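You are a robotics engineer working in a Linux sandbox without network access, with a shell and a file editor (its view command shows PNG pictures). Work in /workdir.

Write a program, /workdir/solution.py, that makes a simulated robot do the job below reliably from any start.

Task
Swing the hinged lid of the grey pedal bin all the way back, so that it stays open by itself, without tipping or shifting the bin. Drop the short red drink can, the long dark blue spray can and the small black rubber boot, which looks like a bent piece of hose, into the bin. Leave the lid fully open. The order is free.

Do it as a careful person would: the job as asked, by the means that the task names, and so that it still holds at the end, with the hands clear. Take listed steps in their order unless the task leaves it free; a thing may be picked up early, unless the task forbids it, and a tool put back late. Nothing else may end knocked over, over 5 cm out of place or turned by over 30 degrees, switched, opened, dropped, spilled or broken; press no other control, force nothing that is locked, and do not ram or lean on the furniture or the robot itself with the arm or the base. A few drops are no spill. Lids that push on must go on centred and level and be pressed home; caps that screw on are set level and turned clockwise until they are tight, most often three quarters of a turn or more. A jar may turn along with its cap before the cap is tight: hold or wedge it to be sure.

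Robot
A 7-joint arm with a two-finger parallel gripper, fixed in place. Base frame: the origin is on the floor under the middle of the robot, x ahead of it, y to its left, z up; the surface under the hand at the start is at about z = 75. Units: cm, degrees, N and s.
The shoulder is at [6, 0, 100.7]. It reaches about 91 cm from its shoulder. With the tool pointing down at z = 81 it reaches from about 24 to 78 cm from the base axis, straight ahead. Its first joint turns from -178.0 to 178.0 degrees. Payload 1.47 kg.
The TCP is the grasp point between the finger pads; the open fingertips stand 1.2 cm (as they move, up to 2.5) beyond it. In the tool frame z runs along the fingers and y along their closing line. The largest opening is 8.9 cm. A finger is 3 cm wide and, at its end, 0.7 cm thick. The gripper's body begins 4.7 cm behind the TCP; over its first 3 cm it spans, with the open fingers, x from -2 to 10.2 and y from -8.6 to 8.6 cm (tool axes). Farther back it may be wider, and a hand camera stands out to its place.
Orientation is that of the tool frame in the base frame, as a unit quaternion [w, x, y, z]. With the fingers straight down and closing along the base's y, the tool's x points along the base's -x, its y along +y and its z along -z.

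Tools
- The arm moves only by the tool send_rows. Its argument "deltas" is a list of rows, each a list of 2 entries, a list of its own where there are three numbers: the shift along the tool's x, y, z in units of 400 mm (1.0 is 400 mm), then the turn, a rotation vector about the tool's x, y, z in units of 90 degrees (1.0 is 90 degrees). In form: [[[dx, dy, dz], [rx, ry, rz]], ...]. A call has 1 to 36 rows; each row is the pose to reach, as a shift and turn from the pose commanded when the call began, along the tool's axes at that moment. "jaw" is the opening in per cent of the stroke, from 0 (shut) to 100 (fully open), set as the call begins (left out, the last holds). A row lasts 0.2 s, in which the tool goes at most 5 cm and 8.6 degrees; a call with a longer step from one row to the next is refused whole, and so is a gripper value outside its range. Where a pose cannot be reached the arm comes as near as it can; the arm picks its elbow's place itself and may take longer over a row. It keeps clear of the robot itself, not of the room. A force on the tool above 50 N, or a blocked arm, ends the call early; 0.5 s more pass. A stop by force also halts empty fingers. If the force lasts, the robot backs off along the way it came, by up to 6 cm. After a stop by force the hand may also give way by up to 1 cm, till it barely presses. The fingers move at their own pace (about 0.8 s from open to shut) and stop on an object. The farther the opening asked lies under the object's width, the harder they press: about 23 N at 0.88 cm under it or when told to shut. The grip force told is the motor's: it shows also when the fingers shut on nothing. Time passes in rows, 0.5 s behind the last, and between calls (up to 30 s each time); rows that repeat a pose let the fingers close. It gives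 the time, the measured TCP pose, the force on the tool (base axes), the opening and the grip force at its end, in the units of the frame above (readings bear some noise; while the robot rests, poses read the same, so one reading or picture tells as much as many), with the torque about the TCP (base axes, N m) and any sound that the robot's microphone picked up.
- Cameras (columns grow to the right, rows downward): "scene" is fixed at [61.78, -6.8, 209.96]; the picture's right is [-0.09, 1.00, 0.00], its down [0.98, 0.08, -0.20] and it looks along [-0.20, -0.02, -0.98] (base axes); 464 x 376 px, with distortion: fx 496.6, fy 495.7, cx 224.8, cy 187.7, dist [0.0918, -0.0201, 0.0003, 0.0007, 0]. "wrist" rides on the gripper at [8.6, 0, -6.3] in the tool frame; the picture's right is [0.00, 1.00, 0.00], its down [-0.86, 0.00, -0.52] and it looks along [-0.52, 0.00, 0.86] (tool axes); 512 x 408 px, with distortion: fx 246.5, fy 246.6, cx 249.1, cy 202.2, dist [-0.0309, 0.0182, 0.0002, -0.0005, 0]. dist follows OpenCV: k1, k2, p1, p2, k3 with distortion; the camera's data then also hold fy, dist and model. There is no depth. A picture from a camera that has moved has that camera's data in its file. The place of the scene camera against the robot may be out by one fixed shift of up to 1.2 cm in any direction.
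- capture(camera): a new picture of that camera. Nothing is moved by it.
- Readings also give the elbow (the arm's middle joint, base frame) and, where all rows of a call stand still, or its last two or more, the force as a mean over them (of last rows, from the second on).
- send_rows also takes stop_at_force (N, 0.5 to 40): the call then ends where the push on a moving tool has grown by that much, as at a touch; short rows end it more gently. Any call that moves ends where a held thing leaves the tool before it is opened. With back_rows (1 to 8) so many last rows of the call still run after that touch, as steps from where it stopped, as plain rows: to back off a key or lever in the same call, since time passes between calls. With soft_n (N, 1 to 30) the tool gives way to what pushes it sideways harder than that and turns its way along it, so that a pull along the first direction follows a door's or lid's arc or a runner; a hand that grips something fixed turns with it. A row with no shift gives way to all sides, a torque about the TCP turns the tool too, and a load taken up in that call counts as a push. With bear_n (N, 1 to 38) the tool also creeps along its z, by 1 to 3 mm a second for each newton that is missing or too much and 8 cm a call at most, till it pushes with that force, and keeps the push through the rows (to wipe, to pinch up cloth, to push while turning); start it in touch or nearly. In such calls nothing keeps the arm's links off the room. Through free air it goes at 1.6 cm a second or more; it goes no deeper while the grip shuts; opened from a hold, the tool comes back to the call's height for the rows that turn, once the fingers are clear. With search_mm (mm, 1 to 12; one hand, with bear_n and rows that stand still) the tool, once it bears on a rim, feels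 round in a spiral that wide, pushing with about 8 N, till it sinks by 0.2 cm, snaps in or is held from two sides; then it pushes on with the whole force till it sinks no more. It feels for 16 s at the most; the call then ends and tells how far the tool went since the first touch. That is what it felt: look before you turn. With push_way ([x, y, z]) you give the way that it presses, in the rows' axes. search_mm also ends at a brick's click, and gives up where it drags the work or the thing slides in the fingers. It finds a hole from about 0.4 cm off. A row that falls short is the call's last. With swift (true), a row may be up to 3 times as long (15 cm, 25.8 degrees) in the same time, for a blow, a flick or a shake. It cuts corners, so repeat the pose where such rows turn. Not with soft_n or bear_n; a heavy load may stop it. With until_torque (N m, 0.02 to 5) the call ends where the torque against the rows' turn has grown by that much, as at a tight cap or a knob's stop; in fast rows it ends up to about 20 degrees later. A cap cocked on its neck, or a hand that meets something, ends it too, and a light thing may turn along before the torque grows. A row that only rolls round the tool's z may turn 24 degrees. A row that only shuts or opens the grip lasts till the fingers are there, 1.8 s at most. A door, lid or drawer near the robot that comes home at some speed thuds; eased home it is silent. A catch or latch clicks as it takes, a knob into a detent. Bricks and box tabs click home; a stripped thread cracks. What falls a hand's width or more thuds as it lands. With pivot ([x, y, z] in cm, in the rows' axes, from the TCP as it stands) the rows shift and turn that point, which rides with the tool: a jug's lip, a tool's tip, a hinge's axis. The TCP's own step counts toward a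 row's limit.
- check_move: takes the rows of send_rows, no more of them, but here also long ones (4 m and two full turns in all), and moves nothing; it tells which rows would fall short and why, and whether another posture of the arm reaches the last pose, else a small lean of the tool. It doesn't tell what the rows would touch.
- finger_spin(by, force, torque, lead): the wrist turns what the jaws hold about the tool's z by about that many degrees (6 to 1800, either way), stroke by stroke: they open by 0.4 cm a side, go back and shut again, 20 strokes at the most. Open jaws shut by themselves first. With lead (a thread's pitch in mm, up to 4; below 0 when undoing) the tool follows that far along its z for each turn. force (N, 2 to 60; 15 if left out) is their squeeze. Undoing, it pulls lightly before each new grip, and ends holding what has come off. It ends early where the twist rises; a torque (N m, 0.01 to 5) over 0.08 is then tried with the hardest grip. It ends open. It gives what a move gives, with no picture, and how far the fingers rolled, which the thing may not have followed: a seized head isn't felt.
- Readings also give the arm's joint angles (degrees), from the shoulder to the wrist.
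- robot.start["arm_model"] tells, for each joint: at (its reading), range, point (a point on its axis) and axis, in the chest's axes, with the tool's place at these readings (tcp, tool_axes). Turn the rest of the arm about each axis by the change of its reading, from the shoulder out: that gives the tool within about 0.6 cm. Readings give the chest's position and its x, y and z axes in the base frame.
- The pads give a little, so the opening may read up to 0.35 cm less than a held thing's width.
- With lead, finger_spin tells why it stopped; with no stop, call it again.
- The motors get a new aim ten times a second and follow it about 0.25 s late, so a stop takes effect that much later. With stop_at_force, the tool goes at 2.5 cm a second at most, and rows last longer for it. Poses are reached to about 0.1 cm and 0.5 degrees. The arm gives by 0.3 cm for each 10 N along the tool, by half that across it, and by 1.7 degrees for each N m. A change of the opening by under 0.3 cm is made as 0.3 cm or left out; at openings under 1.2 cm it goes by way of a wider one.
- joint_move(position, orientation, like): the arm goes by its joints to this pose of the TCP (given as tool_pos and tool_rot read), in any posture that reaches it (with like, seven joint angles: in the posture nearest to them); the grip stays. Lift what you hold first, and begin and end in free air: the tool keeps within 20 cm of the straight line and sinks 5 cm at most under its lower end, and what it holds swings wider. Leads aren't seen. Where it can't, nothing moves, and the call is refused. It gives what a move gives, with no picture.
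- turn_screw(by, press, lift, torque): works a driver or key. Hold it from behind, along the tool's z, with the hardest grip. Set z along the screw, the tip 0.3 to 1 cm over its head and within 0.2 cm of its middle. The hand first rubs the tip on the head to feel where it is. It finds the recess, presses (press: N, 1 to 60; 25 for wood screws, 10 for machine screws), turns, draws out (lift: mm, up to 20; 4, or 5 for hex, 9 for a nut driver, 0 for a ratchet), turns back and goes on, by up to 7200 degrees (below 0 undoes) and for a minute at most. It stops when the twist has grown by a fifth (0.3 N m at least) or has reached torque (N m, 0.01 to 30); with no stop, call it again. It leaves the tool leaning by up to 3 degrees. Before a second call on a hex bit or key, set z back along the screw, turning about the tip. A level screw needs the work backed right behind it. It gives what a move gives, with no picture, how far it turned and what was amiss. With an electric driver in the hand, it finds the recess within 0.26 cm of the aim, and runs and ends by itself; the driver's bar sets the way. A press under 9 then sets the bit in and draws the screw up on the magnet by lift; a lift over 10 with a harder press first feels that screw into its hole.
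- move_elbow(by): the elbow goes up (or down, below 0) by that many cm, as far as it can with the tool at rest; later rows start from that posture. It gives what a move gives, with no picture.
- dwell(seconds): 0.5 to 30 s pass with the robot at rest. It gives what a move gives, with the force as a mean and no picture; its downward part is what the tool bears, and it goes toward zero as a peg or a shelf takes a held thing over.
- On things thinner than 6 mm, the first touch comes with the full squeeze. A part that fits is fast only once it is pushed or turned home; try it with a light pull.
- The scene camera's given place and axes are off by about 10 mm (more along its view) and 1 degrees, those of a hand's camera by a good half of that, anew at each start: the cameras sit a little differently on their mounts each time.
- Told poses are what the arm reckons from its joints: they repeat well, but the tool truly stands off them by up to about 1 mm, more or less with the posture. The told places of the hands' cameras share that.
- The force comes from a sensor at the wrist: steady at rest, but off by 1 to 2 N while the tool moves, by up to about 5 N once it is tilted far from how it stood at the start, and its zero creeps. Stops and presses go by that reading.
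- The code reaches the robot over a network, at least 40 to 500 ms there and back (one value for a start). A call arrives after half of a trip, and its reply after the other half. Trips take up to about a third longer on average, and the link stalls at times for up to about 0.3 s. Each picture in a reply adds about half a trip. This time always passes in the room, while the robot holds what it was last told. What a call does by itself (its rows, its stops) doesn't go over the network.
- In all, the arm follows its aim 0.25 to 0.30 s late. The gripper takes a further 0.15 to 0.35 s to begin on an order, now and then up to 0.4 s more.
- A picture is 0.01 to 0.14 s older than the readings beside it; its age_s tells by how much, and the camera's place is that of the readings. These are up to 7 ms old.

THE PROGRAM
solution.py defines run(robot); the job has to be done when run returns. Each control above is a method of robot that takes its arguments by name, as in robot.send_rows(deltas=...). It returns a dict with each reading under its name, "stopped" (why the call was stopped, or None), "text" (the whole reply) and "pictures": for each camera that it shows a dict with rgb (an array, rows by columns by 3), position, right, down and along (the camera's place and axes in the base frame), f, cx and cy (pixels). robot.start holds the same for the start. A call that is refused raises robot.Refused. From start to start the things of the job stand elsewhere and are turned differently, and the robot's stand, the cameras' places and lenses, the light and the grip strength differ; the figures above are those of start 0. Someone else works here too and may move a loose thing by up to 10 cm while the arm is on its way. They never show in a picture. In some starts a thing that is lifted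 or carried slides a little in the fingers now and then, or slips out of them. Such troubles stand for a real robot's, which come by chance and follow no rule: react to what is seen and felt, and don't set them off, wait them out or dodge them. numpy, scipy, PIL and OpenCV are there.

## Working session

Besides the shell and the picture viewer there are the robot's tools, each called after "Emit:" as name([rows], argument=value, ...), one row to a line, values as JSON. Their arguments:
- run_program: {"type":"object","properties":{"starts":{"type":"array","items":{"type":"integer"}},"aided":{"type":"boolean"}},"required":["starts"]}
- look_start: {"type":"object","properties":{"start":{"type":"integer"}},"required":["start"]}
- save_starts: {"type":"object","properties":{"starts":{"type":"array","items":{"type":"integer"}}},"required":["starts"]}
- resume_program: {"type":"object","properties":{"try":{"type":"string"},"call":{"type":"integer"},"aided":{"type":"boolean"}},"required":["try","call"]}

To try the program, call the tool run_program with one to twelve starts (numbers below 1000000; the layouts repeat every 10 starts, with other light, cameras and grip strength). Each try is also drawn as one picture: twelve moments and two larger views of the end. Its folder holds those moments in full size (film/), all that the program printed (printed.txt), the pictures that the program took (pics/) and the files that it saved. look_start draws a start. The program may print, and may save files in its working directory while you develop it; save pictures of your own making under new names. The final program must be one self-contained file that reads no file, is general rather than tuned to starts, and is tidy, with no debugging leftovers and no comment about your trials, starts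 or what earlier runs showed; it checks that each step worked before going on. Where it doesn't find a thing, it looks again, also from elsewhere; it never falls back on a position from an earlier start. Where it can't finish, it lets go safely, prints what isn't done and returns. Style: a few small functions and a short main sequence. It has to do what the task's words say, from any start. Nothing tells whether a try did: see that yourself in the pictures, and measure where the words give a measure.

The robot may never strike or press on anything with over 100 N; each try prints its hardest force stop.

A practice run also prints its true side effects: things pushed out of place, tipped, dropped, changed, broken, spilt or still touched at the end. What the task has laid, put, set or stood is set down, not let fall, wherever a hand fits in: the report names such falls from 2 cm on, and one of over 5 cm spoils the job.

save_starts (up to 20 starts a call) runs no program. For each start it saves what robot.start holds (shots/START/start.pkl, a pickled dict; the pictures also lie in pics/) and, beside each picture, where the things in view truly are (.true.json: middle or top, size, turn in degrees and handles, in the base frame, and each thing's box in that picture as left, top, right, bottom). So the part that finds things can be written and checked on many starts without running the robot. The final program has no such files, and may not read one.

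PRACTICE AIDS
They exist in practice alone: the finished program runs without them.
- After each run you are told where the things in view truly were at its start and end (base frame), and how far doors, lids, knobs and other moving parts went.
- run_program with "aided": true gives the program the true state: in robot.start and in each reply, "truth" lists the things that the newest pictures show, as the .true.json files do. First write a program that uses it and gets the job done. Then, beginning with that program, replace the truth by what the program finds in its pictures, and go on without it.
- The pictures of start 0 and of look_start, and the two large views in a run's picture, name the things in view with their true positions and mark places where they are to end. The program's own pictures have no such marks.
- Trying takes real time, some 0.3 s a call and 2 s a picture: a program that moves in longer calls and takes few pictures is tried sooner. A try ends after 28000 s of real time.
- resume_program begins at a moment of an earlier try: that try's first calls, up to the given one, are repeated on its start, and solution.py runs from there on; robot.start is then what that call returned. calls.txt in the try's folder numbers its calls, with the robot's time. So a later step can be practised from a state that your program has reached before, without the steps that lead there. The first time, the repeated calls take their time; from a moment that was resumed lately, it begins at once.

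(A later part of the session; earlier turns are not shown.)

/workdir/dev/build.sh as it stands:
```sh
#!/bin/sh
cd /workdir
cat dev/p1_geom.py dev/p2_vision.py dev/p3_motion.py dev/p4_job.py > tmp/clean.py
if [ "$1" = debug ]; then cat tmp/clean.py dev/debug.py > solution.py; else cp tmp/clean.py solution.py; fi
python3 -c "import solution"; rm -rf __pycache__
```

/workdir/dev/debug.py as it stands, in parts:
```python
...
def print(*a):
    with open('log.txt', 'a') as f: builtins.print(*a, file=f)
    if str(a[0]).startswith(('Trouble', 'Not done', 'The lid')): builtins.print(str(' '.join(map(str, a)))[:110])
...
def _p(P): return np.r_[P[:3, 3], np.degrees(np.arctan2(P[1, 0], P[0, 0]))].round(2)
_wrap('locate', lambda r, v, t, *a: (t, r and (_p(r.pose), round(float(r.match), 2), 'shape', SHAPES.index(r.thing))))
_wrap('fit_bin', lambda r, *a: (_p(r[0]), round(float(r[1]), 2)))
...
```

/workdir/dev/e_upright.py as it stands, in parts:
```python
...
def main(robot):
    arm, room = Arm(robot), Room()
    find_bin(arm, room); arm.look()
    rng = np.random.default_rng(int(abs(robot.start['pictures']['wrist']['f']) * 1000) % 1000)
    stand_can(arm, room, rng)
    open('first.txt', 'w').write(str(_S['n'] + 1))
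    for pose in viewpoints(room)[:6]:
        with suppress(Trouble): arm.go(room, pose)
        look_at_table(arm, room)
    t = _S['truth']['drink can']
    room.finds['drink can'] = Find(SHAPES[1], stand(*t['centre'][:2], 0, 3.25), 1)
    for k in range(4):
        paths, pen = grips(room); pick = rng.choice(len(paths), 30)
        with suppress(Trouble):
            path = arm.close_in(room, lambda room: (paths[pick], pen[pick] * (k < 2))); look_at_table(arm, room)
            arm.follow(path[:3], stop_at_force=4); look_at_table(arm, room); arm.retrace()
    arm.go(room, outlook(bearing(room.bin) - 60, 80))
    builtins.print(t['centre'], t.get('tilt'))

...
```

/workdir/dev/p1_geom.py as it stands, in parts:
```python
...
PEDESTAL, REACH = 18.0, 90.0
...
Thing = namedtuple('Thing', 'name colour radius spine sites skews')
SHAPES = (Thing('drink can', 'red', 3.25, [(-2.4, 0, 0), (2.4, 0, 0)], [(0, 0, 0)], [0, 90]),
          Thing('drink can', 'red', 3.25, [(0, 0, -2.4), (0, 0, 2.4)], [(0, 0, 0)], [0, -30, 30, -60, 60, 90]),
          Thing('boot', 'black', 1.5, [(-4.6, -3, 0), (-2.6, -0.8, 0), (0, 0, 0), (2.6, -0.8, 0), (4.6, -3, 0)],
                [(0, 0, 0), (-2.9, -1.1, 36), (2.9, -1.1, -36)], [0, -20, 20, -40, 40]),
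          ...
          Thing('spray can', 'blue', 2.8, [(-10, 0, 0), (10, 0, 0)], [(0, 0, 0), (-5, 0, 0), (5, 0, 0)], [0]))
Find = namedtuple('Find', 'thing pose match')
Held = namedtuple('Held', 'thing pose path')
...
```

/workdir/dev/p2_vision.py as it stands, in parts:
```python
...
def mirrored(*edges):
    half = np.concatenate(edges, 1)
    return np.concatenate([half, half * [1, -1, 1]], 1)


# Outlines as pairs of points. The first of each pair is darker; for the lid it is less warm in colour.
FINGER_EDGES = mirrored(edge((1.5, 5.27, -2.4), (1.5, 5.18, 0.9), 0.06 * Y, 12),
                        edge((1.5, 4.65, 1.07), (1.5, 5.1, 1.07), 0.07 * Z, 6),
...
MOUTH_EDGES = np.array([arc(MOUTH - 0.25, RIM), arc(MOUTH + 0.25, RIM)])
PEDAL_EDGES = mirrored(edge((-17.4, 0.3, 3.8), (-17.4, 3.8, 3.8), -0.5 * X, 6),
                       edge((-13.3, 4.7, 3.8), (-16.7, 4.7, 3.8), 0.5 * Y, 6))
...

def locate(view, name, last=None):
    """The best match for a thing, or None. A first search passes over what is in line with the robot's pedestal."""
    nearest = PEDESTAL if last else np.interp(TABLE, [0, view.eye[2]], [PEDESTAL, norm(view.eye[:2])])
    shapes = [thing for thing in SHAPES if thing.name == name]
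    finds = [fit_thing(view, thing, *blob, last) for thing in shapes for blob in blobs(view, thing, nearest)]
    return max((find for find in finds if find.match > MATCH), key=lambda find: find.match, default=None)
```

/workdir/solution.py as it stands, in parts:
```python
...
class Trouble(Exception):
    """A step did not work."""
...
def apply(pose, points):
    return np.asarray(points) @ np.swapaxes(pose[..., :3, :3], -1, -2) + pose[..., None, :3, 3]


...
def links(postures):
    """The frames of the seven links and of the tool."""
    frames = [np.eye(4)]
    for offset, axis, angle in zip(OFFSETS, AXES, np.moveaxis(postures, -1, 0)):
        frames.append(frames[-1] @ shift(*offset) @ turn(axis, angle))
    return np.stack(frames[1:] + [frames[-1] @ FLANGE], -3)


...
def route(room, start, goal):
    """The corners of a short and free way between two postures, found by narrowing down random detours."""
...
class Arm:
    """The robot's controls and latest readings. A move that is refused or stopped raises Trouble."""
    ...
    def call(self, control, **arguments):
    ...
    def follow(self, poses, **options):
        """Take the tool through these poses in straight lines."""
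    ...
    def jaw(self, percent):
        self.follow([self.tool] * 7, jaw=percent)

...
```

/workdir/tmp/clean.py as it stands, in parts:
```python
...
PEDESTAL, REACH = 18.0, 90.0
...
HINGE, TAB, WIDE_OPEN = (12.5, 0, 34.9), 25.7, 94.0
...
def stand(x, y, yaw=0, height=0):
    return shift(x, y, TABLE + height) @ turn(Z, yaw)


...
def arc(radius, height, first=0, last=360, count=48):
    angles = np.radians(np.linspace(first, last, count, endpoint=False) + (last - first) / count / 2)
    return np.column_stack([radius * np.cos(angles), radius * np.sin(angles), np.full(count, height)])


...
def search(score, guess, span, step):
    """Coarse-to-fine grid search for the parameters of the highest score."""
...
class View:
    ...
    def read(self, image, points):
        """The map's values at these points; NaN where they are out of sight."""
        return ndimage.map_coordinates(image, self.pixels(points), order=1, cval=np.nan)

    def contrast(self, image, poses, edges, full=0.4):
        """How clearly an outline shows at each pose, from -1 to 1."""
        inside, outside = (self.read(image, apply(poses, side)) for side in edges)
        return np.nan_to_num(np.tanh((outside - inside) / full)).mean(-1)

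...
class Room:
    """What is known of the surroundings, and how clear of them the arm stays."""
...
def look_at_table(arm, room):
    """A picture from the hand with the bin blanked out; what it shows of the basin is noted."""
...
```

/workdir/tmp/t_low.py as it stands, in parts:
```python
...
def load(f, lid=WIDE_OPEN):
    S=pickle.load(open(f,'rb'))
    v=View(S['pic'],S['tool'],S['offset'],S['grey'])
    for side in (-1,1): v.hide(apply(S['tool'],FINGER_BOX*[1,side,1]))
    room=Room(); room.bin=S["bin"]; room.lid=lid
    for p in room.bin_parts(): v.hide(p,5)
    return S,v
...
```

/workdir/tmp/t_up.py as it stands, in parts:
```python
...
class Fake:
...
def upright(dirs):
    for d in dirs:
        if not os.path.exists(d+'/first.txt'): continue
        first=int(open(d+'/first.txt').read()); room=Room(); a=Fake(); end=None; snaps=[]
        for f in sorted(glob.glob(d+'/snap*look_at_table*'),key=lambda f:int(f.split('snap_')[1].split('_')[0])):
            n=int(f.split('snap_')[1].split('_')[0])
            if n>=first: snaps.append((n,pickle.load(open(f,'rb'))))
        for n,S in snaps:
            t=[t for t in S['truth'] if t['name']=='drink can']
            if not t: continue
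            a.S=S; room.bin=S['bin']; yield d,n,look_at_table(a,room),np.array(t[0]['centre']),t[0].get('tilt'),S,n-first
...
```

View /workdir/tmp/v.png

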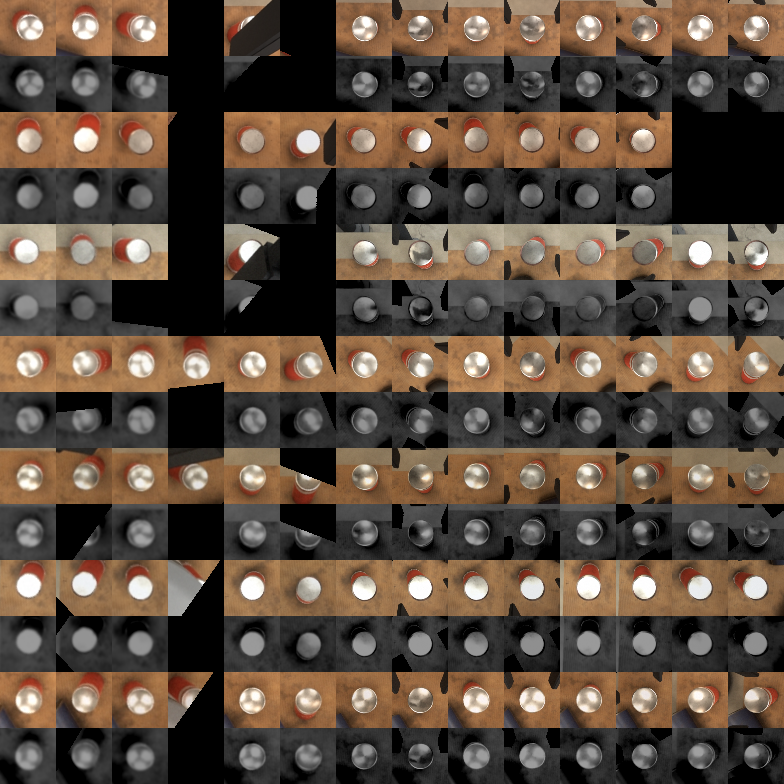

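```bash
cd /workdir && cat > tmp/t_up2.py <<'E'
import sys,time
__name__='x'; exec(open('tmp/t_up.py').read())
data=[d for d in upright(sorted(glob.glob('runs/034_*')+glob.glob('runs/035_*'))) if np.isfinite(d[2].read(d[2].light,d[3]+arc(3.8,3.3))).all()]
print(len(data))
for ri,ro in ((2.5,3.5),(2.7,3.5),(2.8,3.4),(2.9,3.5),(2.7,3.7),(2.6,3.3)):
  for kw in (0.5,1,2):
    for full in (0.15,0.3):
        E=np.array([arc(ri,6.6,count=24),arc(ro,6.6,count=24)]); R=[]
        for d,n,v,c,tilt,S,k in data:
            im=kw*v.warm-v.light
            p,m=search(lambda x,y:v.contrast(im,stand(x,y),E,full),c[:2]+0.25,(3,3),(0.6,0.6)); R.append((m,norm(p-c[:2]),k<6))
        R=np.array(R); far=R[:,2]>0
        print(ri,ro,kw,full,'far',np.percentile(R[far,0],[0,10,50]).round(2),'close',np.percentile(R[~far,0],[0,5,10,50]).round(2),'err',np.percentile(R[:,1],[50,95,100]).round(2))
E
python3 tmp/t_up2.py
```

```text
79
2.5 3.5 0.5 0.15 far [0.97 0.99 1.  ] close [0.61 0.84 0.89 1.  ] err [0.25 0.78 1.15]
2.5 3.5 0.5 0.3 far [0.86 0.94 0.97] close [0.59 0.73 0.81 0.98] err [0.25 0.74 1.15]
2.5 3.5 1 0.15 far [0.99 1.   1.  ] close [0.64 0.9  0.94 1.  ] err [0.28 0.75 1.29]
2.5 3.5 1 0.3 far [0.93 0.98 0.99] close [0.62 0.84 0.89 1.  ] err [0.22 0.72 1.15]
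2.5 3.5 2 0.15 far [1. 1. 1.] close [0.67 0.96 0.98 1.  ] err [0.3  0.8  1.43]
2.5 3.5 2 0.3 far [0.99 1.   1.  ] close [0.66 0.92 0.94 1.  ] err [0.22 0.72 1.02]
2.7 3.5 0.5 0.15 far [0.98 1.   1.  ] close [0.59 0.79 0.88 1.  ] err [0.25 0.64 1.22]
2.7 3.5 0.5 0.3 far [0.86 0.93 0.96] close [0.57 0.69 0.75 0.97] err [0.22 0.64 1.22]
2.7 3.5 1 0.15 far [1. 1. 1.] close [0.62 0.85 0.92 1.  ] err [0.22 0.63 1.15]
2.7 3.5 1 0.3 far [0.94 0.98 0.99] close [0.6  0.78 0.86 0.99] err [0.22 0.63 1.15]
2.7 3.5 2 0.15 far [1. 1. 1.] close [0.66 0.95 0.98 1.  ] err [0.28 0.68 1.42]
2.7 3.5 2 0.3 far [0.99 0.99 1.  ] close [0.64 0.9  0.93 1.  ] err [0.22 0.61 1.15]
2.8 3.4 0.5 0.15 far [0.94 0.97 0.99] close [0.56 0.74 0.85 1.  ] err [0.22 0.58 1.22]
2.8 3.4 0.5 0.3 far [0.8  0.87 0.92] close [0.53 0.62 0.74 0.96] err [0.22 0.56 1.15]
2.8 3.4 1 0.15 far [0.98 0.99 1.  ] close [0.61 0.82 0.91 1.  ] err [0.2  0.58 1.15]
2.8 3.4 1 0.3 far [0.9  0.94 0.97] close [0.56 0.74 0.84 0.99] err [0.2  0.56 1.15]
2.8 3.4 2 0.15 far [0.99 1.   1.  ] close [0.65 0.93 0.96 1.  ] err [0.22 0.61 1.22]
2.8 3.4 2 0.3 far [0.97 0.99 0.99] close [0.61 0.88 0.91 1.  ] err [0.19 0.56 1.15]
2.9 3.5 0.5 0.15 far [0.97 0.99 1.  ] close [0.38 0.67 0.81 1.  ] err [0.22 0.64 3.22]
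2.9 3.5 0.5 0.3 far [0.84 0.89 0.95] close [0.38 0.57 0.7  0.95] err [0.22 0.57 1.22]
2.9 3.5 1 0.15 far [0.99 1.   1.  ] close [0.39 0.78 0.91 1.  ] err [0.22 0.65 3.22]
2.9 3.5 1 0.3 far [0.92 0.95 0.98] close [0.37 0.69 0.81 0.99] err [0.22 0.61 1.22]
2.9 3.5 2 0.15 far [1. 1. 1.] close [0.46 0.88 0.97 1.  ] err [0.25 0.6  3.28]
2.9 3.5 2 0.3 far [0.98 0.99 1.  ] close [0.43 0.82 0.9  1.  ] err [0.22 0.56 1.22]
2.7 3.7 0.5 0.15 far [1. 1. 1.] close [0.47 0.73 0.9  1.  ] err [0.34 0.65 1.29]
2.7 3.7 0.5 0.3 far [0.94 0.95 0.99] close [0.45 0.65 0.76 0.99] err [0.35 0.68 1.28]
2.7 3.7 1 0.15 far [1. 1. 1.] close [0.59 0.83 0.92 1.  ] err [0.34 0.63 1.28]
2.7 3.7 1 0.3 far [0.98 0.99 1.  ] close [0.47 0.76 0.85 1.  ] err [0.32 0.65 1.28]
2.7 3.7 2 0.15 far [1. 1. 1.] close [0.65 0.93 0.98 1.  ] err [0.42 0.73 1.56]
2.7 3.7 2 0.3 far [1. 1. 1.] close [0.61 0.88 0.93 1.  ] err [0.32 0.58 1.22]
2.6 3.3 0.5 0.15 far [0.88 0.92 0.98] close [0.63 0.73 0.82 0.98] err [0.35 0.92 1.12]
2.6 3.3 0.5 0.3 far [0.75 0.76 0.88] close [0.53 0.66 0.7  0.89] err [0.32 0.89 1.09]
2.6 3.3 1 0.15 far [0.91 0.97 0.99] close [0.63 0.77 0.86 1.  ] err [0.31 0.85 1.02]
2.6 3.3 1 0.3 far [0.8  0.85 0.92] close [0.6  0.69 0.8  0.96] err [0.29 0.9  1.09]
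2.6 3.3 2 0.15 far [0.96 0.99 1.  ] close [0.63 0.85 0.89 1.  ] err [0.35 0.82 1.22]
2.6 3.3 2 0.3 far [0.86 0.93 0.97] close [0.61 0.77 0.82 0.99] err [0.29 0.86 1.02]
```

```bash
cd /workdir && cat > tmp/t_up3.py <<'E'
import sys,time
__name__='x'; exec(open('tmp/t_up.py').read())
E=np.array([arc(2.7,6.6,count=24),arc(3.5,6.6,count=24)])
R=[]
for d in sys.argv[2:]:
    room=Room(); room.lid=WIDE_OPEN; a=Fake()
    for f in sorted(glob.glob(d+'/snap*look_at_table*'),key=lambda f:int(f.split('snap_')[1].split('_')[0]))[:24]:
        a.S=S=pickle.load(open(f,'rb')); room.bin=S['bin']; v=look_at_table(a,room); im=v.warm-v.light; t0=time.time()
        def score(x,y): return v.contrast(im,stand(x,y),E,0.3)*(np.hypot(x,y)<REACH)*(np.hypot(x,y)>30)
        p,m=search(score,(40,0),(50,85),(0.7,0.7)); dt=time.time()-t0
        near=min(S['truth'],key=lambda t:norm(np.subtract(t.get('centre',t.get('top'))[:2],p)),default=None)
        red=np.nanmean(v.read(v.red,stand(*p)[:3,3]+arc(3.6,6.6))>0.33)
        R.append((round(float(m),2),f[5:].split('_wrist')[0].replace('/snap','').replace('start',''),p.round().tolist(),near and near['name'],near and round(float(norm(np.subtract(near.get('centre',near.get('top'))[:2],p)))),round(float(red),2)))
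R.sort(key=lambda r:-r[0]); print(len(R),'dt',round(dt,2),np.percentile([r[0] for r in R],[50,90,99]))
for r in R[:int(sys.argv[1])]: print(r)
E
(python3 tmp/t_up3.py 10 runs/021_*) & (python3 tmp/t_up3.py 10 runs/026_* runs/023_start9*); wait
```

```text
135 dt 0.25 [0.59   0.75   0.7832]
(0.8, '021_77_13', [68.0, 50.0], 'spray can', 36, 0.0)
(0.79, '021_75_13', [68.0, 51.0], 'spray can', 29, 0.0)
(0.77, '021_70_14', [62.0, 12.0], 'spray can', 8, 0.0)
(0.77, '021_70_16', [62.0, 12.0], 'spray can', 8, 0.0)
(0.77, '021_75_10', [68.0, 51.0], 'bent boot', 17, 0.0)
(0.76, '021_76_14', [85.0, 15.0], 'spray can', 7, 0.0)
(0.75, '021_70_05', [62.0, 12.0], 'spray can', 8, 0.0)
(0.75, '021_70_08', [62.0, 12.0], 'spray can', 8, 0.0)
(0.75, '021_70_10', [62.0, 12.0], 'spray can', 8, 0.0)
(0.75, '021_75_05', [69.0, 50.0], 'bent boot', 17, 0.0)
240 dt 0.22 [0.67   0.76   0.7961]
(0.8, '026_84_24', [84.0, -11.0], 'spray can', 53, 0.0)
(0.8, '026_88_14', [32.0, 50.0], 'spray can', 8, 0.0)
(0.8, '026_88_28', [32.0, 50.0], 'spray can', 8, 0.0)
(0.79, '023_96_10', [67.0, 56.0], 'bent boot', 15, 0.0)
(0.79, '023_96_25', [66.0, 56.0], 'spray can', 48, 0.0)
(0.79, '023_99_24', [15.0, 80.0], 'spray can', 55, 0.0)
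(0.78, '026_138_10', [11.0, 77.0], 'spray can', 27, 0.0)
(0.78, '026_138_14', [32.0, 50.0], 'spray can', 8, 0.0)
(0.78, '026_138_28', [32.0, 50.0], 'spray can', 8, 0.0)
(0.78, '026_84_10', [84.0, -11.0], 'bent boot', 23, 0.0)
```

```bash
cd /workdir && python3 - <<'E'
p='dev/p1_geom.py'; s=open(p).read()
s=s.replace('''          Thing('drink can', 'red', 3.25, [(0, 0, -2.4), (0, 0, 2.4)], [(0, 0, 0)], [0, -30, 30, -60, 60, 90]),
''','')
s=s.replace('''Find = namedtuple(''','''ON_END = Thing('drink can', 'silver', 3.25, [(0, 0, 0), (0, 0, 0.1)], [(0, 0, 0)], range(0, 180, 20))
Find = namedtuple(''')
open(p,'w').write(s)
p='dev/p2_vision.py'; s=open(p).read()
s=s.replace('''PEDAL_EDGES = mirrored(''','''END_EDGES = np.array([arc(2.7, 3.3, count=24), arc(3.5, 3.3, count=24)])
PEDAL_EDGES = mirrored(''')
s=s.replace('''# Outlines as pairs of points. The first of each pair is darker; for the lid it is less warm in colour.
''','''# Outlines as pairs of points. The first of each pair is darker; for the lid and the can's end it is less warm in colour.
''')
s=s.replace('''def locate(view, name, last=None):
''','''def spot_end(view, last):
    """The drink can standing on end, which shows from above as little more than a silvery disc, or None."""
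    def score(x, y):
        return view.contrast(view.warm - view.light, stand(x, y, 0, ON_END.radius), END_EDGES, 0.3)
    known = last and last.thing is ON_END
    guess, span, least = (last.pose[:2, 3], (2.1, 2.1), 0.6) if known else ((40, 0), (50, 85), 0.88)
    middle, match = search(score, guess, span, (0.7, 0.7))
    return Find(ON_END, stand(*middle, 0, ON_END.radius), match) if match > least else None


def locate(view, name, last=None):
''')
s=s.replace('''    nearest = PEDESTAL if last else''','''    if name == ON_END.name and (find := spot_end(view, last)):
        return find
    nearest = PEDESTAL if last else''')
open(p,'w').write(s)
E
sed -i "s/'shape', SHAPES.index(r.thing)/'shape', r.thing.colour, len(r.thing.spine)/" dev/debug.py
sed -i "s/SHAPES\[1\]/ON_END/" dev/e_upright.py
dev/build.sh; awk 'length>120' solution.py
cat > tmp/t_up4.py <<'E'
import sys,time
__name__='x'; exec(open('tmp/t_up.py').read())
out={}
for d,n,v,c,tilt,S,k in upright(sorted(glob.glob('runs/034_*')+glob.glob('runs/035_*'))):
    vis=np.isfinite(v.read(v.light,c+arc(3.8,3.3))).mean()
    f=locate(v,'drink can',Find(ON_END,stand(c[0]+0.4,c[1]-0.3),1) if k>=6 else None)
    out.setdefault(d,[]).append(('-' if f is None else f.thing.colour[0]+'%.1f'%norm(f.pose[:2,3]-c[:2]))+('' if vis==1 else '(%.1f)'%vis))
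for d,r in out.items(): print(d,' '.join(r))
E
python3 tmp/t_up4.py
(python3 tmp/t_all.py 30 runs/026_* runs/023_start9* runs/022_* 2>&1 | cut -c1-900) & (python3 tmp/t_all.py 30 runs/021_* runs/015_* runs/014_* 2>&1 | cut -c1-900); wait
```

```text
# Outlines as pairs of points. The first of each pair is darker; for the lid and the can's end it is less warm in colour.
runs/034_start20 s0.4 s0.6 s0.6(0.9) -(0.0) -(0.1) -(0.0) s0.1 s0.2 s0.1 s0.0 s0.2 s0.1 s0.1 s0.2
runs/034_start21 s0.2 s0.4 s0.2 -(0.0) s0.1 -(0.7) s0.4 s0.4 s0.5 s0.6 s0.6 s0.4
runs/035_start22 s0.6 s0.4 -(0.0) -(0.0) -(0.4) -(0.0) s0.1 s0.6 s0.2 s0.2 s0.4 s0.6 s0.2 s0.5
runs/035_start24 s0.4 r4.6(0.8) s0.2 -(0.0) s0.2 s0.2 s0.0 s0.3 s0.0 s0.1 s0.2 s0.2 s0.1 s0.2
runs/035_start25 s0.5 -(0.4) s0.4 -(0.0) s0.3 -(0.5) s0.1 s0.2 s0.0 s0.1 s0.2 s0.3 s0.1 s0.2
runs/035_start27 s0.7 s1.1 s0.3 -(0.0) s0.1 s0.2 s0.1 s0.2 s0.1 s0.2 s0.5 s0.4 s0.3 s0.3
runs/035_start36 s0.2 s0.4 s0.2 -(0.0) s0.1 s0.2 s0.1 s0.1 s0.2 s0.1 s0.2 s0.2 s0.3 s0.4
420 snaps 447 true finds; false 3 [('026_83_05', 'drink', [79.0, 83.0], 0.96), ('026_83_09', 'drink', [79.0, 83.0], 0.95), ('026_83_23', 'drink', [79.0, 83.0], 0.92)]
missed though in full sight 4 [('026_138_13', 'boot'), ('026_88_13', 'boot'), ('023_98_13', 'boot'), ('022_88_25', 'boot')]
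452 snaps 600 true finds; false 14 [('021_70_08', 'drink', [83.0, 82.0], 0.97), ('021_70_10', 'drink', [83.0, 81.0], 0.94), ('021_70_16', 'drink', [83.0, 81.0], 0.97), ('021_70_19', 'drink', [83.0, 82.0], 0.97), ('021_73_05', 'drink', [79.0, 83.0], 0.95), ('015_50_08', 'drink', [84.0, 83.0], 0.96), ('015_50_10', 'drink', [84.0, 83.0], 0.96), ('015_50_15', 'drink', [84.0, 83.0], 0.96), ('015_50_18', 'drink', [84.0, 83.0], 0.96), ('015_53_05', 'drink', [80.0, 84.0], 0.96), ('014_30_08', 'drink', [83.0, 83.0], 0.95), ('014_30_15', 'drink', [84.0, 83.0], 0.97), ('014_30_18', 'drink', [84.0, 83.0], 0.97), ('014_43_05', 'drink', [79.0, 84.0], 0.95)]
missed though in full sight 0 []
```

```bash
cd /workdir && python3 - <<'E'
p='dev/p2_vision.py'; s=open(p).read()
s=s.replace('''        return view.contrast(view.warm - view.light, stand(x, y, 0, ON_END.radius), END_EDGES, 0.3)
''','''        return view.contrast(view.warm - view.light, stand(x, y), END_EDGES, 0.3) * (np.hypot(x, y) < REACH)
''')
s=s.replace("END_EDGES = np.array([arc(2.7, 3.3, count=24), arc(3.5, 3.3, count=24)])","END_EDGES = np.array([arc(2.7, 6.6, count=24), arc(3.5, 6.6, count=24)])")
s=s.replace('''# Outlines as pairs of points. The first of each pair is darker; for the lid and the can's end it is less warm in colour.
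''','''# Outlines as pairs of points. The first of each pair is darker or, for the lid and the can's end, less warm.
''')
open(p,'w').write(s)
E
dev/build.sh; awk 'length>120' solution.py
(python3 tmp/t_all.py 30 runs/026_start83 runs/023_start9* 2>&1 | cut -c1-600) & (python3 tmp/t_all.py 30 runs/021_* runs/015_start5[03] runs/014_start30 2>&1 | cut -c1-600); wait
cat > dev/e_drop.py <<'E'

_D = {'left': None}
_travel = Arm.travel
def travel(self, room, goal):
    if _D['left'] is None:
        _D['rng'] = np.random.default_rng(int(abs(self.robot.start['pictures']['wrist']['f']) * 1000) % 100000)
        _D['left'] = {'drink can': 2, 'boot': 2, 'spray can': 1}
    if room.held and _D['left'][room.target] and links(goal)[7][2, 3] > 105:
        _D['left'][room.target] -= 1
        corners = route(room, self.posture, goal)
        Q = np.concatenate([np.linspace(a, b, 30, endpoint=False) for a, b in zip(corners, corners[1:])])
        T = links(Q)[:, 7]; ok = np.flatnonzero((T[:, 2, 3] > 98) & (norm((T - room.bin)[:, :2, 3], axis=1) > 11))
        k = min(_D['rng'].choice(ok), len(Q) - 9)
        for i in [i for i in (30, 60) if i < k] + [k]:
            self.call('joint_move', position=T[i][:3, 3].tolist(), like=Q[i].tolist(), orientation=np.roll(Rotation.from_matrix(T[i][:3, :3]).as_quat(), 1).tolist())
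        far = k + max(1, min(np.searchsorted(norm((T[k:] - T[k])[:, :3, 3], axis=1), 8), len(Q) - k - 1))
        with suppress(Trouble): self.follow([T[far]], jaw=100)
        self.jaw(100)
        print(' FORCED', room.target, apply(inv(room.bin), T[k:k + 1, :3, 3])[0].round())
        raise Trouble('forced')
    _travel(self, room, goal)
Arm.travel = travel
_print = print
def print(*a):
    if str(a[0]).endswith('back on the table.'):
        with open('log.txt', 'a') as f: builtins.print(*a, file=f)
    elif not (str(a[0]).startswith('Trouble') and a[0] in _D.setdefault('said', [])): _print(*a); _D.setdefault('said', []).append(a[0]) if str(a[0]).startswith('Trouble') else 0
    else:
        with open('log.txt', 'a') as f: builtins.print(*a, file=f)
E
dev/build.sh debug && cat dev/e_drop.py >> solution.py && python3 -c "import solution"; rm -rf __pycache__
```

```text
150 snaps 141 true finds; false 0 []
missed though in full sight 1 [('023_98_13', 'boot')]
171 snaps 233 true finds; false 0 []
missed though in full sight 0 []
```

Emit:
run_program(starts=[0,1,2,3,4,5,6,7,8,9], aided=true)

```text
start 0: the program ran to its end; ended at 1069 s after 588 calls; force stops 0; side effects: none; picture: runs/036_start0/film.png
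truly, at the start (base frame, cm): pedal bin lid middle [59.9, -25.0, 111.3], turned to -0.0 degrees (shut 0.0, open 94.0); drink can middle [41.4, 12.1, 78.2], turned 74.0 degrees; bent boot middle [53.3, 11.2, 76.4], turned 128.0 degrees; spray can middle [65.7, 19.2, 77.8], turned 73.0 degrees
truly, at the end (base frame, cm): pedal bin lid middle [74.8, -25.0, 122.4], turned to 94.0 degrees (shut 0.0, open 94.0); drink can middle [56.0, -24.5, 80.6], turned 165.0 degrees; waste bin top [60.0, -25.0, 77.4], turned -90.0 degrees; bent boot middle [65.6, -29.1, 78.8], turned 81.0 degrees; pedal bin middle [60.0, -25.0, 92.2], turned -90.0 degrees; pedal middle [45.0, -25.0, 78.9], turned to -0.0 degrees (shut 0.0, open 6.0)
truly, parts that move: pedal bin lid turns from 0 (shut) to 94 (open) degrees: -0 at the start, -0 to 94 on the way, 94 at the end; pedal turns from 0 (shut) to 6 (open) degrees: -0 at the start, -0 to -0 on the way, -0 at the end
Trouble with the spray can: it was lost on the way.
Trouble with the drink can: stopped in row 5: the force on the tool changed by as much as was asked; the comma
Trouble with the spray can: not found on the table.
Not done: spray can

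start 1: the program ran to its end; ended at 577 s after 263 calls; force stops 0; side effects: none; picture: runs/036_start1/film.png
truly, at the start (base frame, cm): pedal bin lid middle [59.9, -15.0, 111.3], turned to -0.0 degrees (shut 0.0, open 94.0); drink can middle [59.8, 30.4, 78.2], turned 129.0 degrees; bent boot middle [44.6, 29.9, 76.4], turned -68.0 degrees; spray can middle [58.9, 6.2, 77.8], turned 16.0 degrees
truly, at the end (base frame, cm): pedal bin lid middle [74.8, -15.0, 122.4], turned to 94.0 degrees (shut 0.0, open 94.0); drink can middle [56.2, -8.9, 82.0], turned -140.0 degrees; waste bin top [60.0, -15.0, 77.4], turned -90.0 degrees; bent boot middle [62.4, -21.7, 78.8], turned -142.0 degrees; spray can middle [60.2, -15.7, 80.2], turned 6.0 degrees
truly, parts that move: pedal bin lid turns from 0 (shut) to 94 (open) degrees: -0 at the start, -0 to 94 on the way, 94 at the end; pedal turns from 0 (shut) to 6 (open) degrees: -0 at the start, -0 to -0 on the way, -0 at the end
Trouble with the drink can: it has moved.
Trouble with the drink can: stopped in row 7: the held thing left the tool; the commanded pose is now the meas

start 2: the program ran to its end; ended at 870 s after 513 calls; force stops 0; side effects: none; picture: runs/036_start2/film.png
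truly, at the start (base frame, cm): pedal bin lid middle [59.9, -20.0, 111.3], turned to -0.0 degrees (shut 0.0, open 94.0); drink can middle [45.4, 18.0, 78.2], turned 58.0 degrees; bent boot middle [61.2, 28.7, 76.4], turned 95.0 degrees; spray can middle [71.3, 0.0, 77.8], turned 164.0 degrees
truly, at the end (base frame, cm): pedal bin lid middle [74.8, -20.0, 122.4], turned to 94.0 degrees (shut 0.0, open 94.0); drink can middle [60.8, -14.8, 80.6], turned -51.0 degrees; waste bin top [60.0, -20.0, 77.4], turned -90.0 degrees; bent boot middle [94.8, 19.2, 76.4], turned 61.0 degrees; spray can middle [59.3, -22.3, 80.2], turned 161.0 degrees; pedal bin middle [60.0, -20.0, 92.2], turned -90.0 degrees; pedal middle [45.0, -20.0, 78.9], turned to -0.0 degrees (shut 0.0, open 6.0)
truly, parts that move: pedal bin lid turns from 0 (shut) to 94 (open) degrees: -0 at the start, -0 to 94 on the way, 94 at the end; pedal turns from 0 (shut) to 6 (open) degrees: -0 at the start, -0 to -0 on the way, -0 at the end
Trouble with the drink can: it has moved.
Trouble with the boot: it was lost on the way.
Trouble with the spray can: stopped in row 4: the force on the tool changed by as much as was asked; the comma
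Trouble with the boot: not found on the table.
Not done: boot

start 3: the program ran to its end; ended at 637 s after 295 calls; force stops 0; side effects: rubber boot was dropped, not set down; blue can was dropped, not set down; picture: runs/036_start3/film.png
truly, at the start (base frame, cm): pedal bin lid middle [54.9, -25.0, 111.3], turned to -0.0 degrees (shut 0.0, open 94.0); drink can middle [46.9, 4.8, 78.2], turned -8.0 degrees; bent boot middle [42.6, 25.6, 76.4], turned 153.0 degrees; spray can middle [71.0, 5.7, 77.8], turned 178.0 degrees
truly, at the end (base frame, cm): pedal bin lid middle [69.8, -25.0, 122.4], turned to 94.0 degrees (shut 0.0, open 94.0); drink can middle [61.5, -29.9, 81.8], turned 52.0 degrees; bent boot middle [63.4, -22.5, 79.6], turned 120.0 degrees; spray can middle [55.0, -24.0, 82.0], turned 3.0 degrees
truly, parts that move: pedal bin lid turns from 0 (shut) to 94 (open) degrees: -0 at the start, -0 to 94 on the way, 94 at the end; pedal turns from 0 (shut) to 6 (open) degrees: -0 at the start, -0 to -0 on the way, -0 at the end
Trouble with the spray can: stopped in row 6: the held thing left the tool; the commanded pose is now the meas
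Trouble with the drink can: the grip missed.

start 4: the program ran to its end; ended at 1035 s after 533 calls; force stops 0; side effects: none; picture: runs/036_start4/film.png
truly, at the start (base frame, cm): pedal bin lid middle [28.2, -56.5, 111.3], turned to -0.0 degrees (shut 0.0, open 94.0); drink can middle [44.8, -25.6, 78.2], turned -111.0 degrees; bent boot middle [63.1, -20.9, 76.4], turned 111.0 degrees; spray can middle [58.1, -57.2, 77.8], turned 136.0 degrees
truly, at the end (base frame, cm): pedal bin lid middle [38.7, -67.0, 122.4], turned to 94.0 degrees (shut 0.0, open 94.0); drink can middle [55.1, -53.8, 78.3], turned -163.0 degrees; bent boot middle [34.5, -62.8, 79.7], turned -149.0 degrees; spray can middle [28.6, -59.2, 87.0], turned 98.0 degrees; pedal bin middle [28.3, -56.6, 92.2], turned -135.0 degrees; pedal middle [17.7, -46.0, 78.9], turned to -0.0 degrees (shut 0.0, open 6.0)
truly, parts that move: pedal bin lid turns from 0 (shut) to 94 (open) degrees: -0 at the start, -0 to 94 on the way, 94 at the end; pedal turns from 0 (shut) to 6 (open) degrees: -0 at the start, -0 to -0 on the way, -0 at the end
Trouble with the drink can: it has moved.
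Trouble with the boot: it was lost on the way.
Trouble with the spray can: refused: it found no way there; nothing moved.
Trouble with the drink can: no longer where it was seen.
Trouble with the boot: not found on the table.
Not done: drink can, boot

start 5: the program ran to its end; ended at 1134 s after 614 calls; force stops 0; side effects: contact was pushed out of place; contact was pushed out of place; contact was pushed out of place; picture: runs/036_start5/film.png
truly, at the start (base frame, cm): pedal bin lid middle [59.9, -20.0, 111.3], turned to -0.0 degrees (shut 0.0, open 94.0); drink can middle [46.0, 0.1, 78.2], turned -178.0 degrees; bent boot middle [52.1, 44.3, 76.4], turned 113.0 degrees; spray can middle [64.9, 22.6, 77.8], turned -72.0 degrees
truly, at the end (base frame, cm): pedal bin lid middle [74.8, -20.0, 122.4], turned to 94.0 degrees (shut 0.0, open 94.0); drink can middle [60.8, -26.4, 80.7], turned -56.0 degrees; waste bin top [60.0, -20.0, 77.4], turned -90.0 degrees; spray can middle [104.4, -12.1, 77.8], turned 31.0 degrees; pedal bin middle [60.0, -20.0, 92.2], turned -90.0 degrees; pedal middle [45.0, -20.0, 78.9], turned to -0.0 degrees (shut 0.0, open 6.0)
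truly, parts that move: pedal bin lid turns from 0 (shut) to 94 (open) degrees: -0 at the start, -0 to 94 on the way, 94 at the end; pedal turns from 0 (shut) to 6 (open) degrees: -0 at the start, -0 to -0 on the way, -0 at the end
Trouble with the spray can: it was lost on the way.
Trouble with the spray can: not found on the table.
Not done: spray can

start 6: the program ran to its end; ended at 480 s after 229 calls; force stops 0; side effects: none; picture: runs/036_start6/film.png
truly, at the start (base frame, cm): pedal bin lid middle [59.9, -15.0, 111.3], turned to -0.0 degrees (shut 0.0, open 94.0); drink can middle [57.4, 13.2, 78.2], turned 36.0 degrees; bent boot middle [65.5, 41.4, 76.4], turned -178.0 degrees; spray can middle [80.0, 10.3, 77.8], turned -148.0 degrees
truly, at the end (base frame, cm): pedal bin lid middle [74.8, -15.0, 122.4], turned to 94.0 degrees (shut 0.0, open 94.0); drink can middle [64.9, -21.6, 80.7], turned -114.0 degrees; waste bin top [60.0, -15.0, 77.4], turned -90.0 degrees; bent boot middle [59.5, -21.3, 80.1], turned 86.0 degrees; spray can middle [59.7, -12.7, 80.2], turned -177.0 degrees
truly, parts that move: pedal bin lid turns from 0 (shut) to 94 (open) degrees: -0 at the start, -0 to 94 on the way, 94 at the end; pedal turns from 0 (shut) to 6 (open) degrees: -0 at the start, -0 to -0 on the way, -0 at the end
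Trouble with the spray can: refused: it found no way there; nothing moved.

start 7: the program ran to its end; ended at 857 s after 541 calls; force stops 0; side effects: none; picture: runs/036_start7/film.png
truly, at the start (base frame, cm): pedal bin lid middle [59.9, -20.0, 111.3], turned to -0.0 degrees (shut 0.0, open 94.0); drink can middle [71.6, 2.0, 78.2], turned 78.0 degrees; bent boot middle [45.4, 28.5, 76.4], turned -83.0 degrees; spray can middle [59.1, 15.6, 77.8], turned -169.0 degrees
truly, at the end (base frame, cm): pedal bin lid middle [74.8, -20.0, 122.4], turned to 94.0 degrees (shut 0.0, open 94.0); drink can middle [57.5, -14.4, 80.6], turned 51.0 degrees; waste bin top [60.0, -20.0, 77.4], turned -90.0 degrees; bent boot middle [98.1, -8.2, 76.4], turned 110.0 degrees; spray can middle [60.7, -21.1, 80.2], turned -148.0 degrees; pedal bin middle [60.0, -20.0, 92.2], turned -90.0 degrees; pedal middle [45.0, -20.0, 78.9], turned to -0.0 degrees (shut 0.0, open 6.0)
truly, parts that move: pedal bin lid turns from 0 (shut) to 94 (open) degrees: -0 at the start, -0 to 94 on the way, 94 at the end; pedal turns from 0 (shut) to 6 (open) degrees: -0 at the start, -0 to -0 on the way, -0 at the end
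Trouble with the boot: it was lost on the way.
Trouble with the drink can: the grip missed.
Trouble with the boot: not found on the table.
Not done: boot

start 8: the program ran to its end; ended at 1120 s after 553 calls; force stops 0; side effects: none; picture: runs/036_start8/film.png
truly, at the start (base frame, cm): pedal bin lid middle [56.5, 21.1, 111.3], turned to -0.0 degrees (shut 0.0, open 94.0); drink can middle [31.1, 23.6, 78.2], turned -104.0 degrees; bent boot middle [18.6, 38.2, 76.4], turned -72.0 degrees; spray can middle [25.7, 54.7, 77.8], turned -52.0 degrees
truly, at the end (base frame, cm): pedal bin lid middle [67.0, 31.7, 122.4], turned to 94.0 degrees (shut 0.0, open 94.0); bent boot middle [59.2, 29.8, 79.4], turned 153.0 degrees; spray can middle [56.8, 21.1, 80.2], turned 19.0 degrees; pedal bin middle [56.6, 21.2, 92.2], turned -45.0 degrees; pedal middle [46.0, 10.6, 78.9], turned to -0.0 degrees (shut 0.0, open 6.0)
truly, parts that move: pedal bin lid turns from 0 (shut) to 94 (open) degrees: -0 at the start, -0 to 94 on the way, 94 at the end; pedal turns from 0 (shut) to 6 (open) degrees: -0 at the start, -0 to -0 on the way, -0 at the end
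Trouble with the spray can: it has moved.
Trouble with the drink can: it was lost on the way.
Trouble with the drink can: not found on the table.
Trouble with the spray can: refused: it found no way there; nothing moved.
Not done: drink can

start 9: the program ran to its end; ended at 1045 s after 478 calls; force stops 0; side effects: blue can was dropped, not set down; picture: runs/036_start9/film.png
truly, at the start (base frame, cm): pedal bin lid middle [60.0, 24.7, 111.3], turned to -0.0 degrees (shut 0.0, open 94.0); drink can middle [44.8, 38.0, 78.2], turned 71.0 degrees; bent boot middle [27.9, 55.7, 76.4], turned -82.0 degrees; spray can middle [62.2, 51.9, 77.8], turned 41.0 degrees
truly, at the end (base frame, cm): pedal bin lid middle [70.6, 35.2, 122.4], turned to 94.0 degrees (shut 0.0, open 94.0); drink can middle [60.6, 28.8, 80.6], turned 10.0 degrees; waste bin top [60.1, 24.7, 77.4], turned -45.0 degrees; bent boot middle [56.5, 20.5, 78.8], turned 48.0 degrees; spray can middle [51.3, 37.1, 85.3], turned 161.0 degrees; pedal bin middle [60.1, 24.7, 92.2], turned -45.0 degrees; pedal middle [49.5, 14.1, 78.9], turned to -0.0 degrees (shut 0.0, open 6.0); wire brush middle [79.2, 43.8, 77.0], turned 25.0 degrees
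truly, parts that move: pedal bin lid turns from 0 (shut) to 94 (open) degrees: -0 at the start, -0 to 94 on the way, 94 at the end; pedal turns from 0 (shut) to 6 (open) degrees: -0 at the start, -0 to -0 on the way, -0 at the end
Trouble with the spray can: it was lost on the way.
Trouble with the spray can: not found on the table.
Trouble with the drink can: stopped in row 4: the force on the tool changed by as much as was asked; the comma
Trouble with the boot: no longer where it was seen.
Not done: spray can, boot
```

```bash
cd /workdir && cat > tmp/t_forced.py <<'E'
import glob,re,sys,numpy as np,ast
BIN={0:(60,-25,0),1:(60,-15,0),2:(60,-20,0),3:(55,-25,0),4:(28.3,-56.6,-45),5:(60,-20,0),6:(60,-15,0),7:(60,-20,0),8:(56.6,21.2,45),9:(60.1,24.7,45)}
for d in sys.argv[1:]:
    L=open(d+'/log.txt').read().split('\n'); bx,by,a=BIN[int(d[-1])]; c,s=np.cos(np.radians(a)),np.sin(np.radians(a)); out=[]
    for i,l in enumerate(L):
        if l.startswith(' FORCED'):
            name={'dri':'drink','boo':'bent ','spr':'spray'}[l[8:11]]; p=np.array(re.search(r'\[(.*)\]',l).group(1).split(),float); end=None
            for x in L[i+1:i+400]:
                if x.startswith('   cap'):
                    m=re.search(r"\('"+name+r"', (\[[^\]]*\]), [^,]*, ([^)]*)\)",x)
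                    if m: e=np.array(ast.literal_eval(m.group(1))); end=np.array([c*(e[0]-bx)+s*(e[1]-by),-s*(e[0]-bx)+c*(e[1]-by),e[2]-75]); break
            out.append(f"{name[:4]} {p.astype(int).tolist()}->"+('?' if end is None else f"{end.round().astype(int).tolist()} r{np.hypot(*e[:2]):.0f} t{m.group(2)}"))
    print(d[-2:],' | '.join(out).replace(', ',','))
E
python3 tmp/t_forced.py runs/036_*; python3 - <<'E'
from PIL import Image; import numpy as np, glob
ims=[np.array(Image.open(sorted(glob.glob(f'/workdir/runs/036_start{s}/film/*.png'))[-1]).convert('RGB')) for s in (0,2,4,5,7,8,9,3)]
print([i.shape for i in ims])
h=min(i.shape[0] for i in ims); w=min(i.shape[1] for i in ims)
Image.fromarray(np.vstack([np.hstack([i[:h,:w] for i in ims[k:k+4]]) for k in (0,4)])).save('/workdir/tmp/v.png')
E
```

```text
t0 drin [3,29,33]->[6,19,3] r66 t90 | bent [2,27,37]->[6,34,1] r67 t169 | spra [4,21,51]->[54,16,3] r114 t56 | bent [1,14,47]->[6,-4,4] r72 t11 | drin [5,25,23]->[7,28,3] r67 t90
t1 bent [2,35,30]->[13,26,1] r74 t169 | spra [6,26,43]->[18,12,3] r78 t132 | drin [1,20,45]->[9,20,3] r69 t180 | bent [1,15,47]->[2,-7,4] r66 t175 | drin [2,28,23]->[11,33,3] r74 t146
t2 bent [5,40,31]->[-8,34,1] r54 t169 | spra [10,27,40]->[18,28,3] r78 t112 | drin [2,18,45]->[7,24,3] r67 t148 | bent [2,14,49]->[35,39,1] r97 t11 | drin [8,25,24]->[12,26,3] r72 t133
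t3 drin [2,28,33]->[4,15,3] r60 t148 | bent [5,29,36]->[17,23,1] r72 t169 | bent [6,20,57]->[4,38,1] r61 t11 | spra [3,15,56]->[7,14,3] r63 t17 | drin [13,24,24]->[11,26,3] r66 t161
t4 bent [3,38,27]->[-13,37,1] r50 t11 | spra [11,35,44]->[26,22,3] r86 t126 | drin [0,20,45]->[13,19,3] r73 t90 | bent [1,15,48]->[9,0,5] r72 t142 | drin [10,26,23]->[17,21,3] r77 t90
t5 drin [1,31,30]->[-16,31,3] r45 t87 | bent [6,35,37]->[6,22,1] r66 t169 | spra [0,22,57]->[44,8,3] r105 t9 | drin [2,13,49]->[1,-6,6] r66 t90 | bent [8,25,23]->[14,24,3] r74 t106
t6 drin [3,28,31]->[14,29,3] r75 t90 | bent [4,34,34]->[-4,32,1] r59 t11 | drin [1,15,46]->[2,-3,6] r64 t90 | bent [-1,30,24]->[2,32,1] r65 t169
t7 drin [7,26,33]->[8,29,3] r68 t90 | bent [6,28,39]->[38,12,1] r98 t11 | spra [5,22,52]->[17,24,3] r77 t154 | drin [1,15,46]->[-2,6,6] r59 t11
t8 drin [1,32,30]->[6,29,3] r61 t15 | bent [5,26,38]->[0,20,1] r56 t169 | drin [2,19,45]->[99,59,3] r158 t113 | bent [2,15,47]->[8,4,4] r66 t105 | spra [7,41,23]->[11,46,3] r70 t30
t9 drin [3,29,32]->[16,28,3] r76 t90 | bent [4,30,35]->[17,44,1] r79 t169 | spra [6,19,60]->[3,16,10] r64 t90 | drin [2,16,46]->[9,20,3] r69 t39 | bent [9,33,23]->[11,24,1] r71 t11
[(400, 640, 3), (400, 640, 3), (400, 640, 3), (400, 640, 3), (400, 640, 3), (400, 640, 3), (400, 640, 3), (400, 640, 3)]
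```

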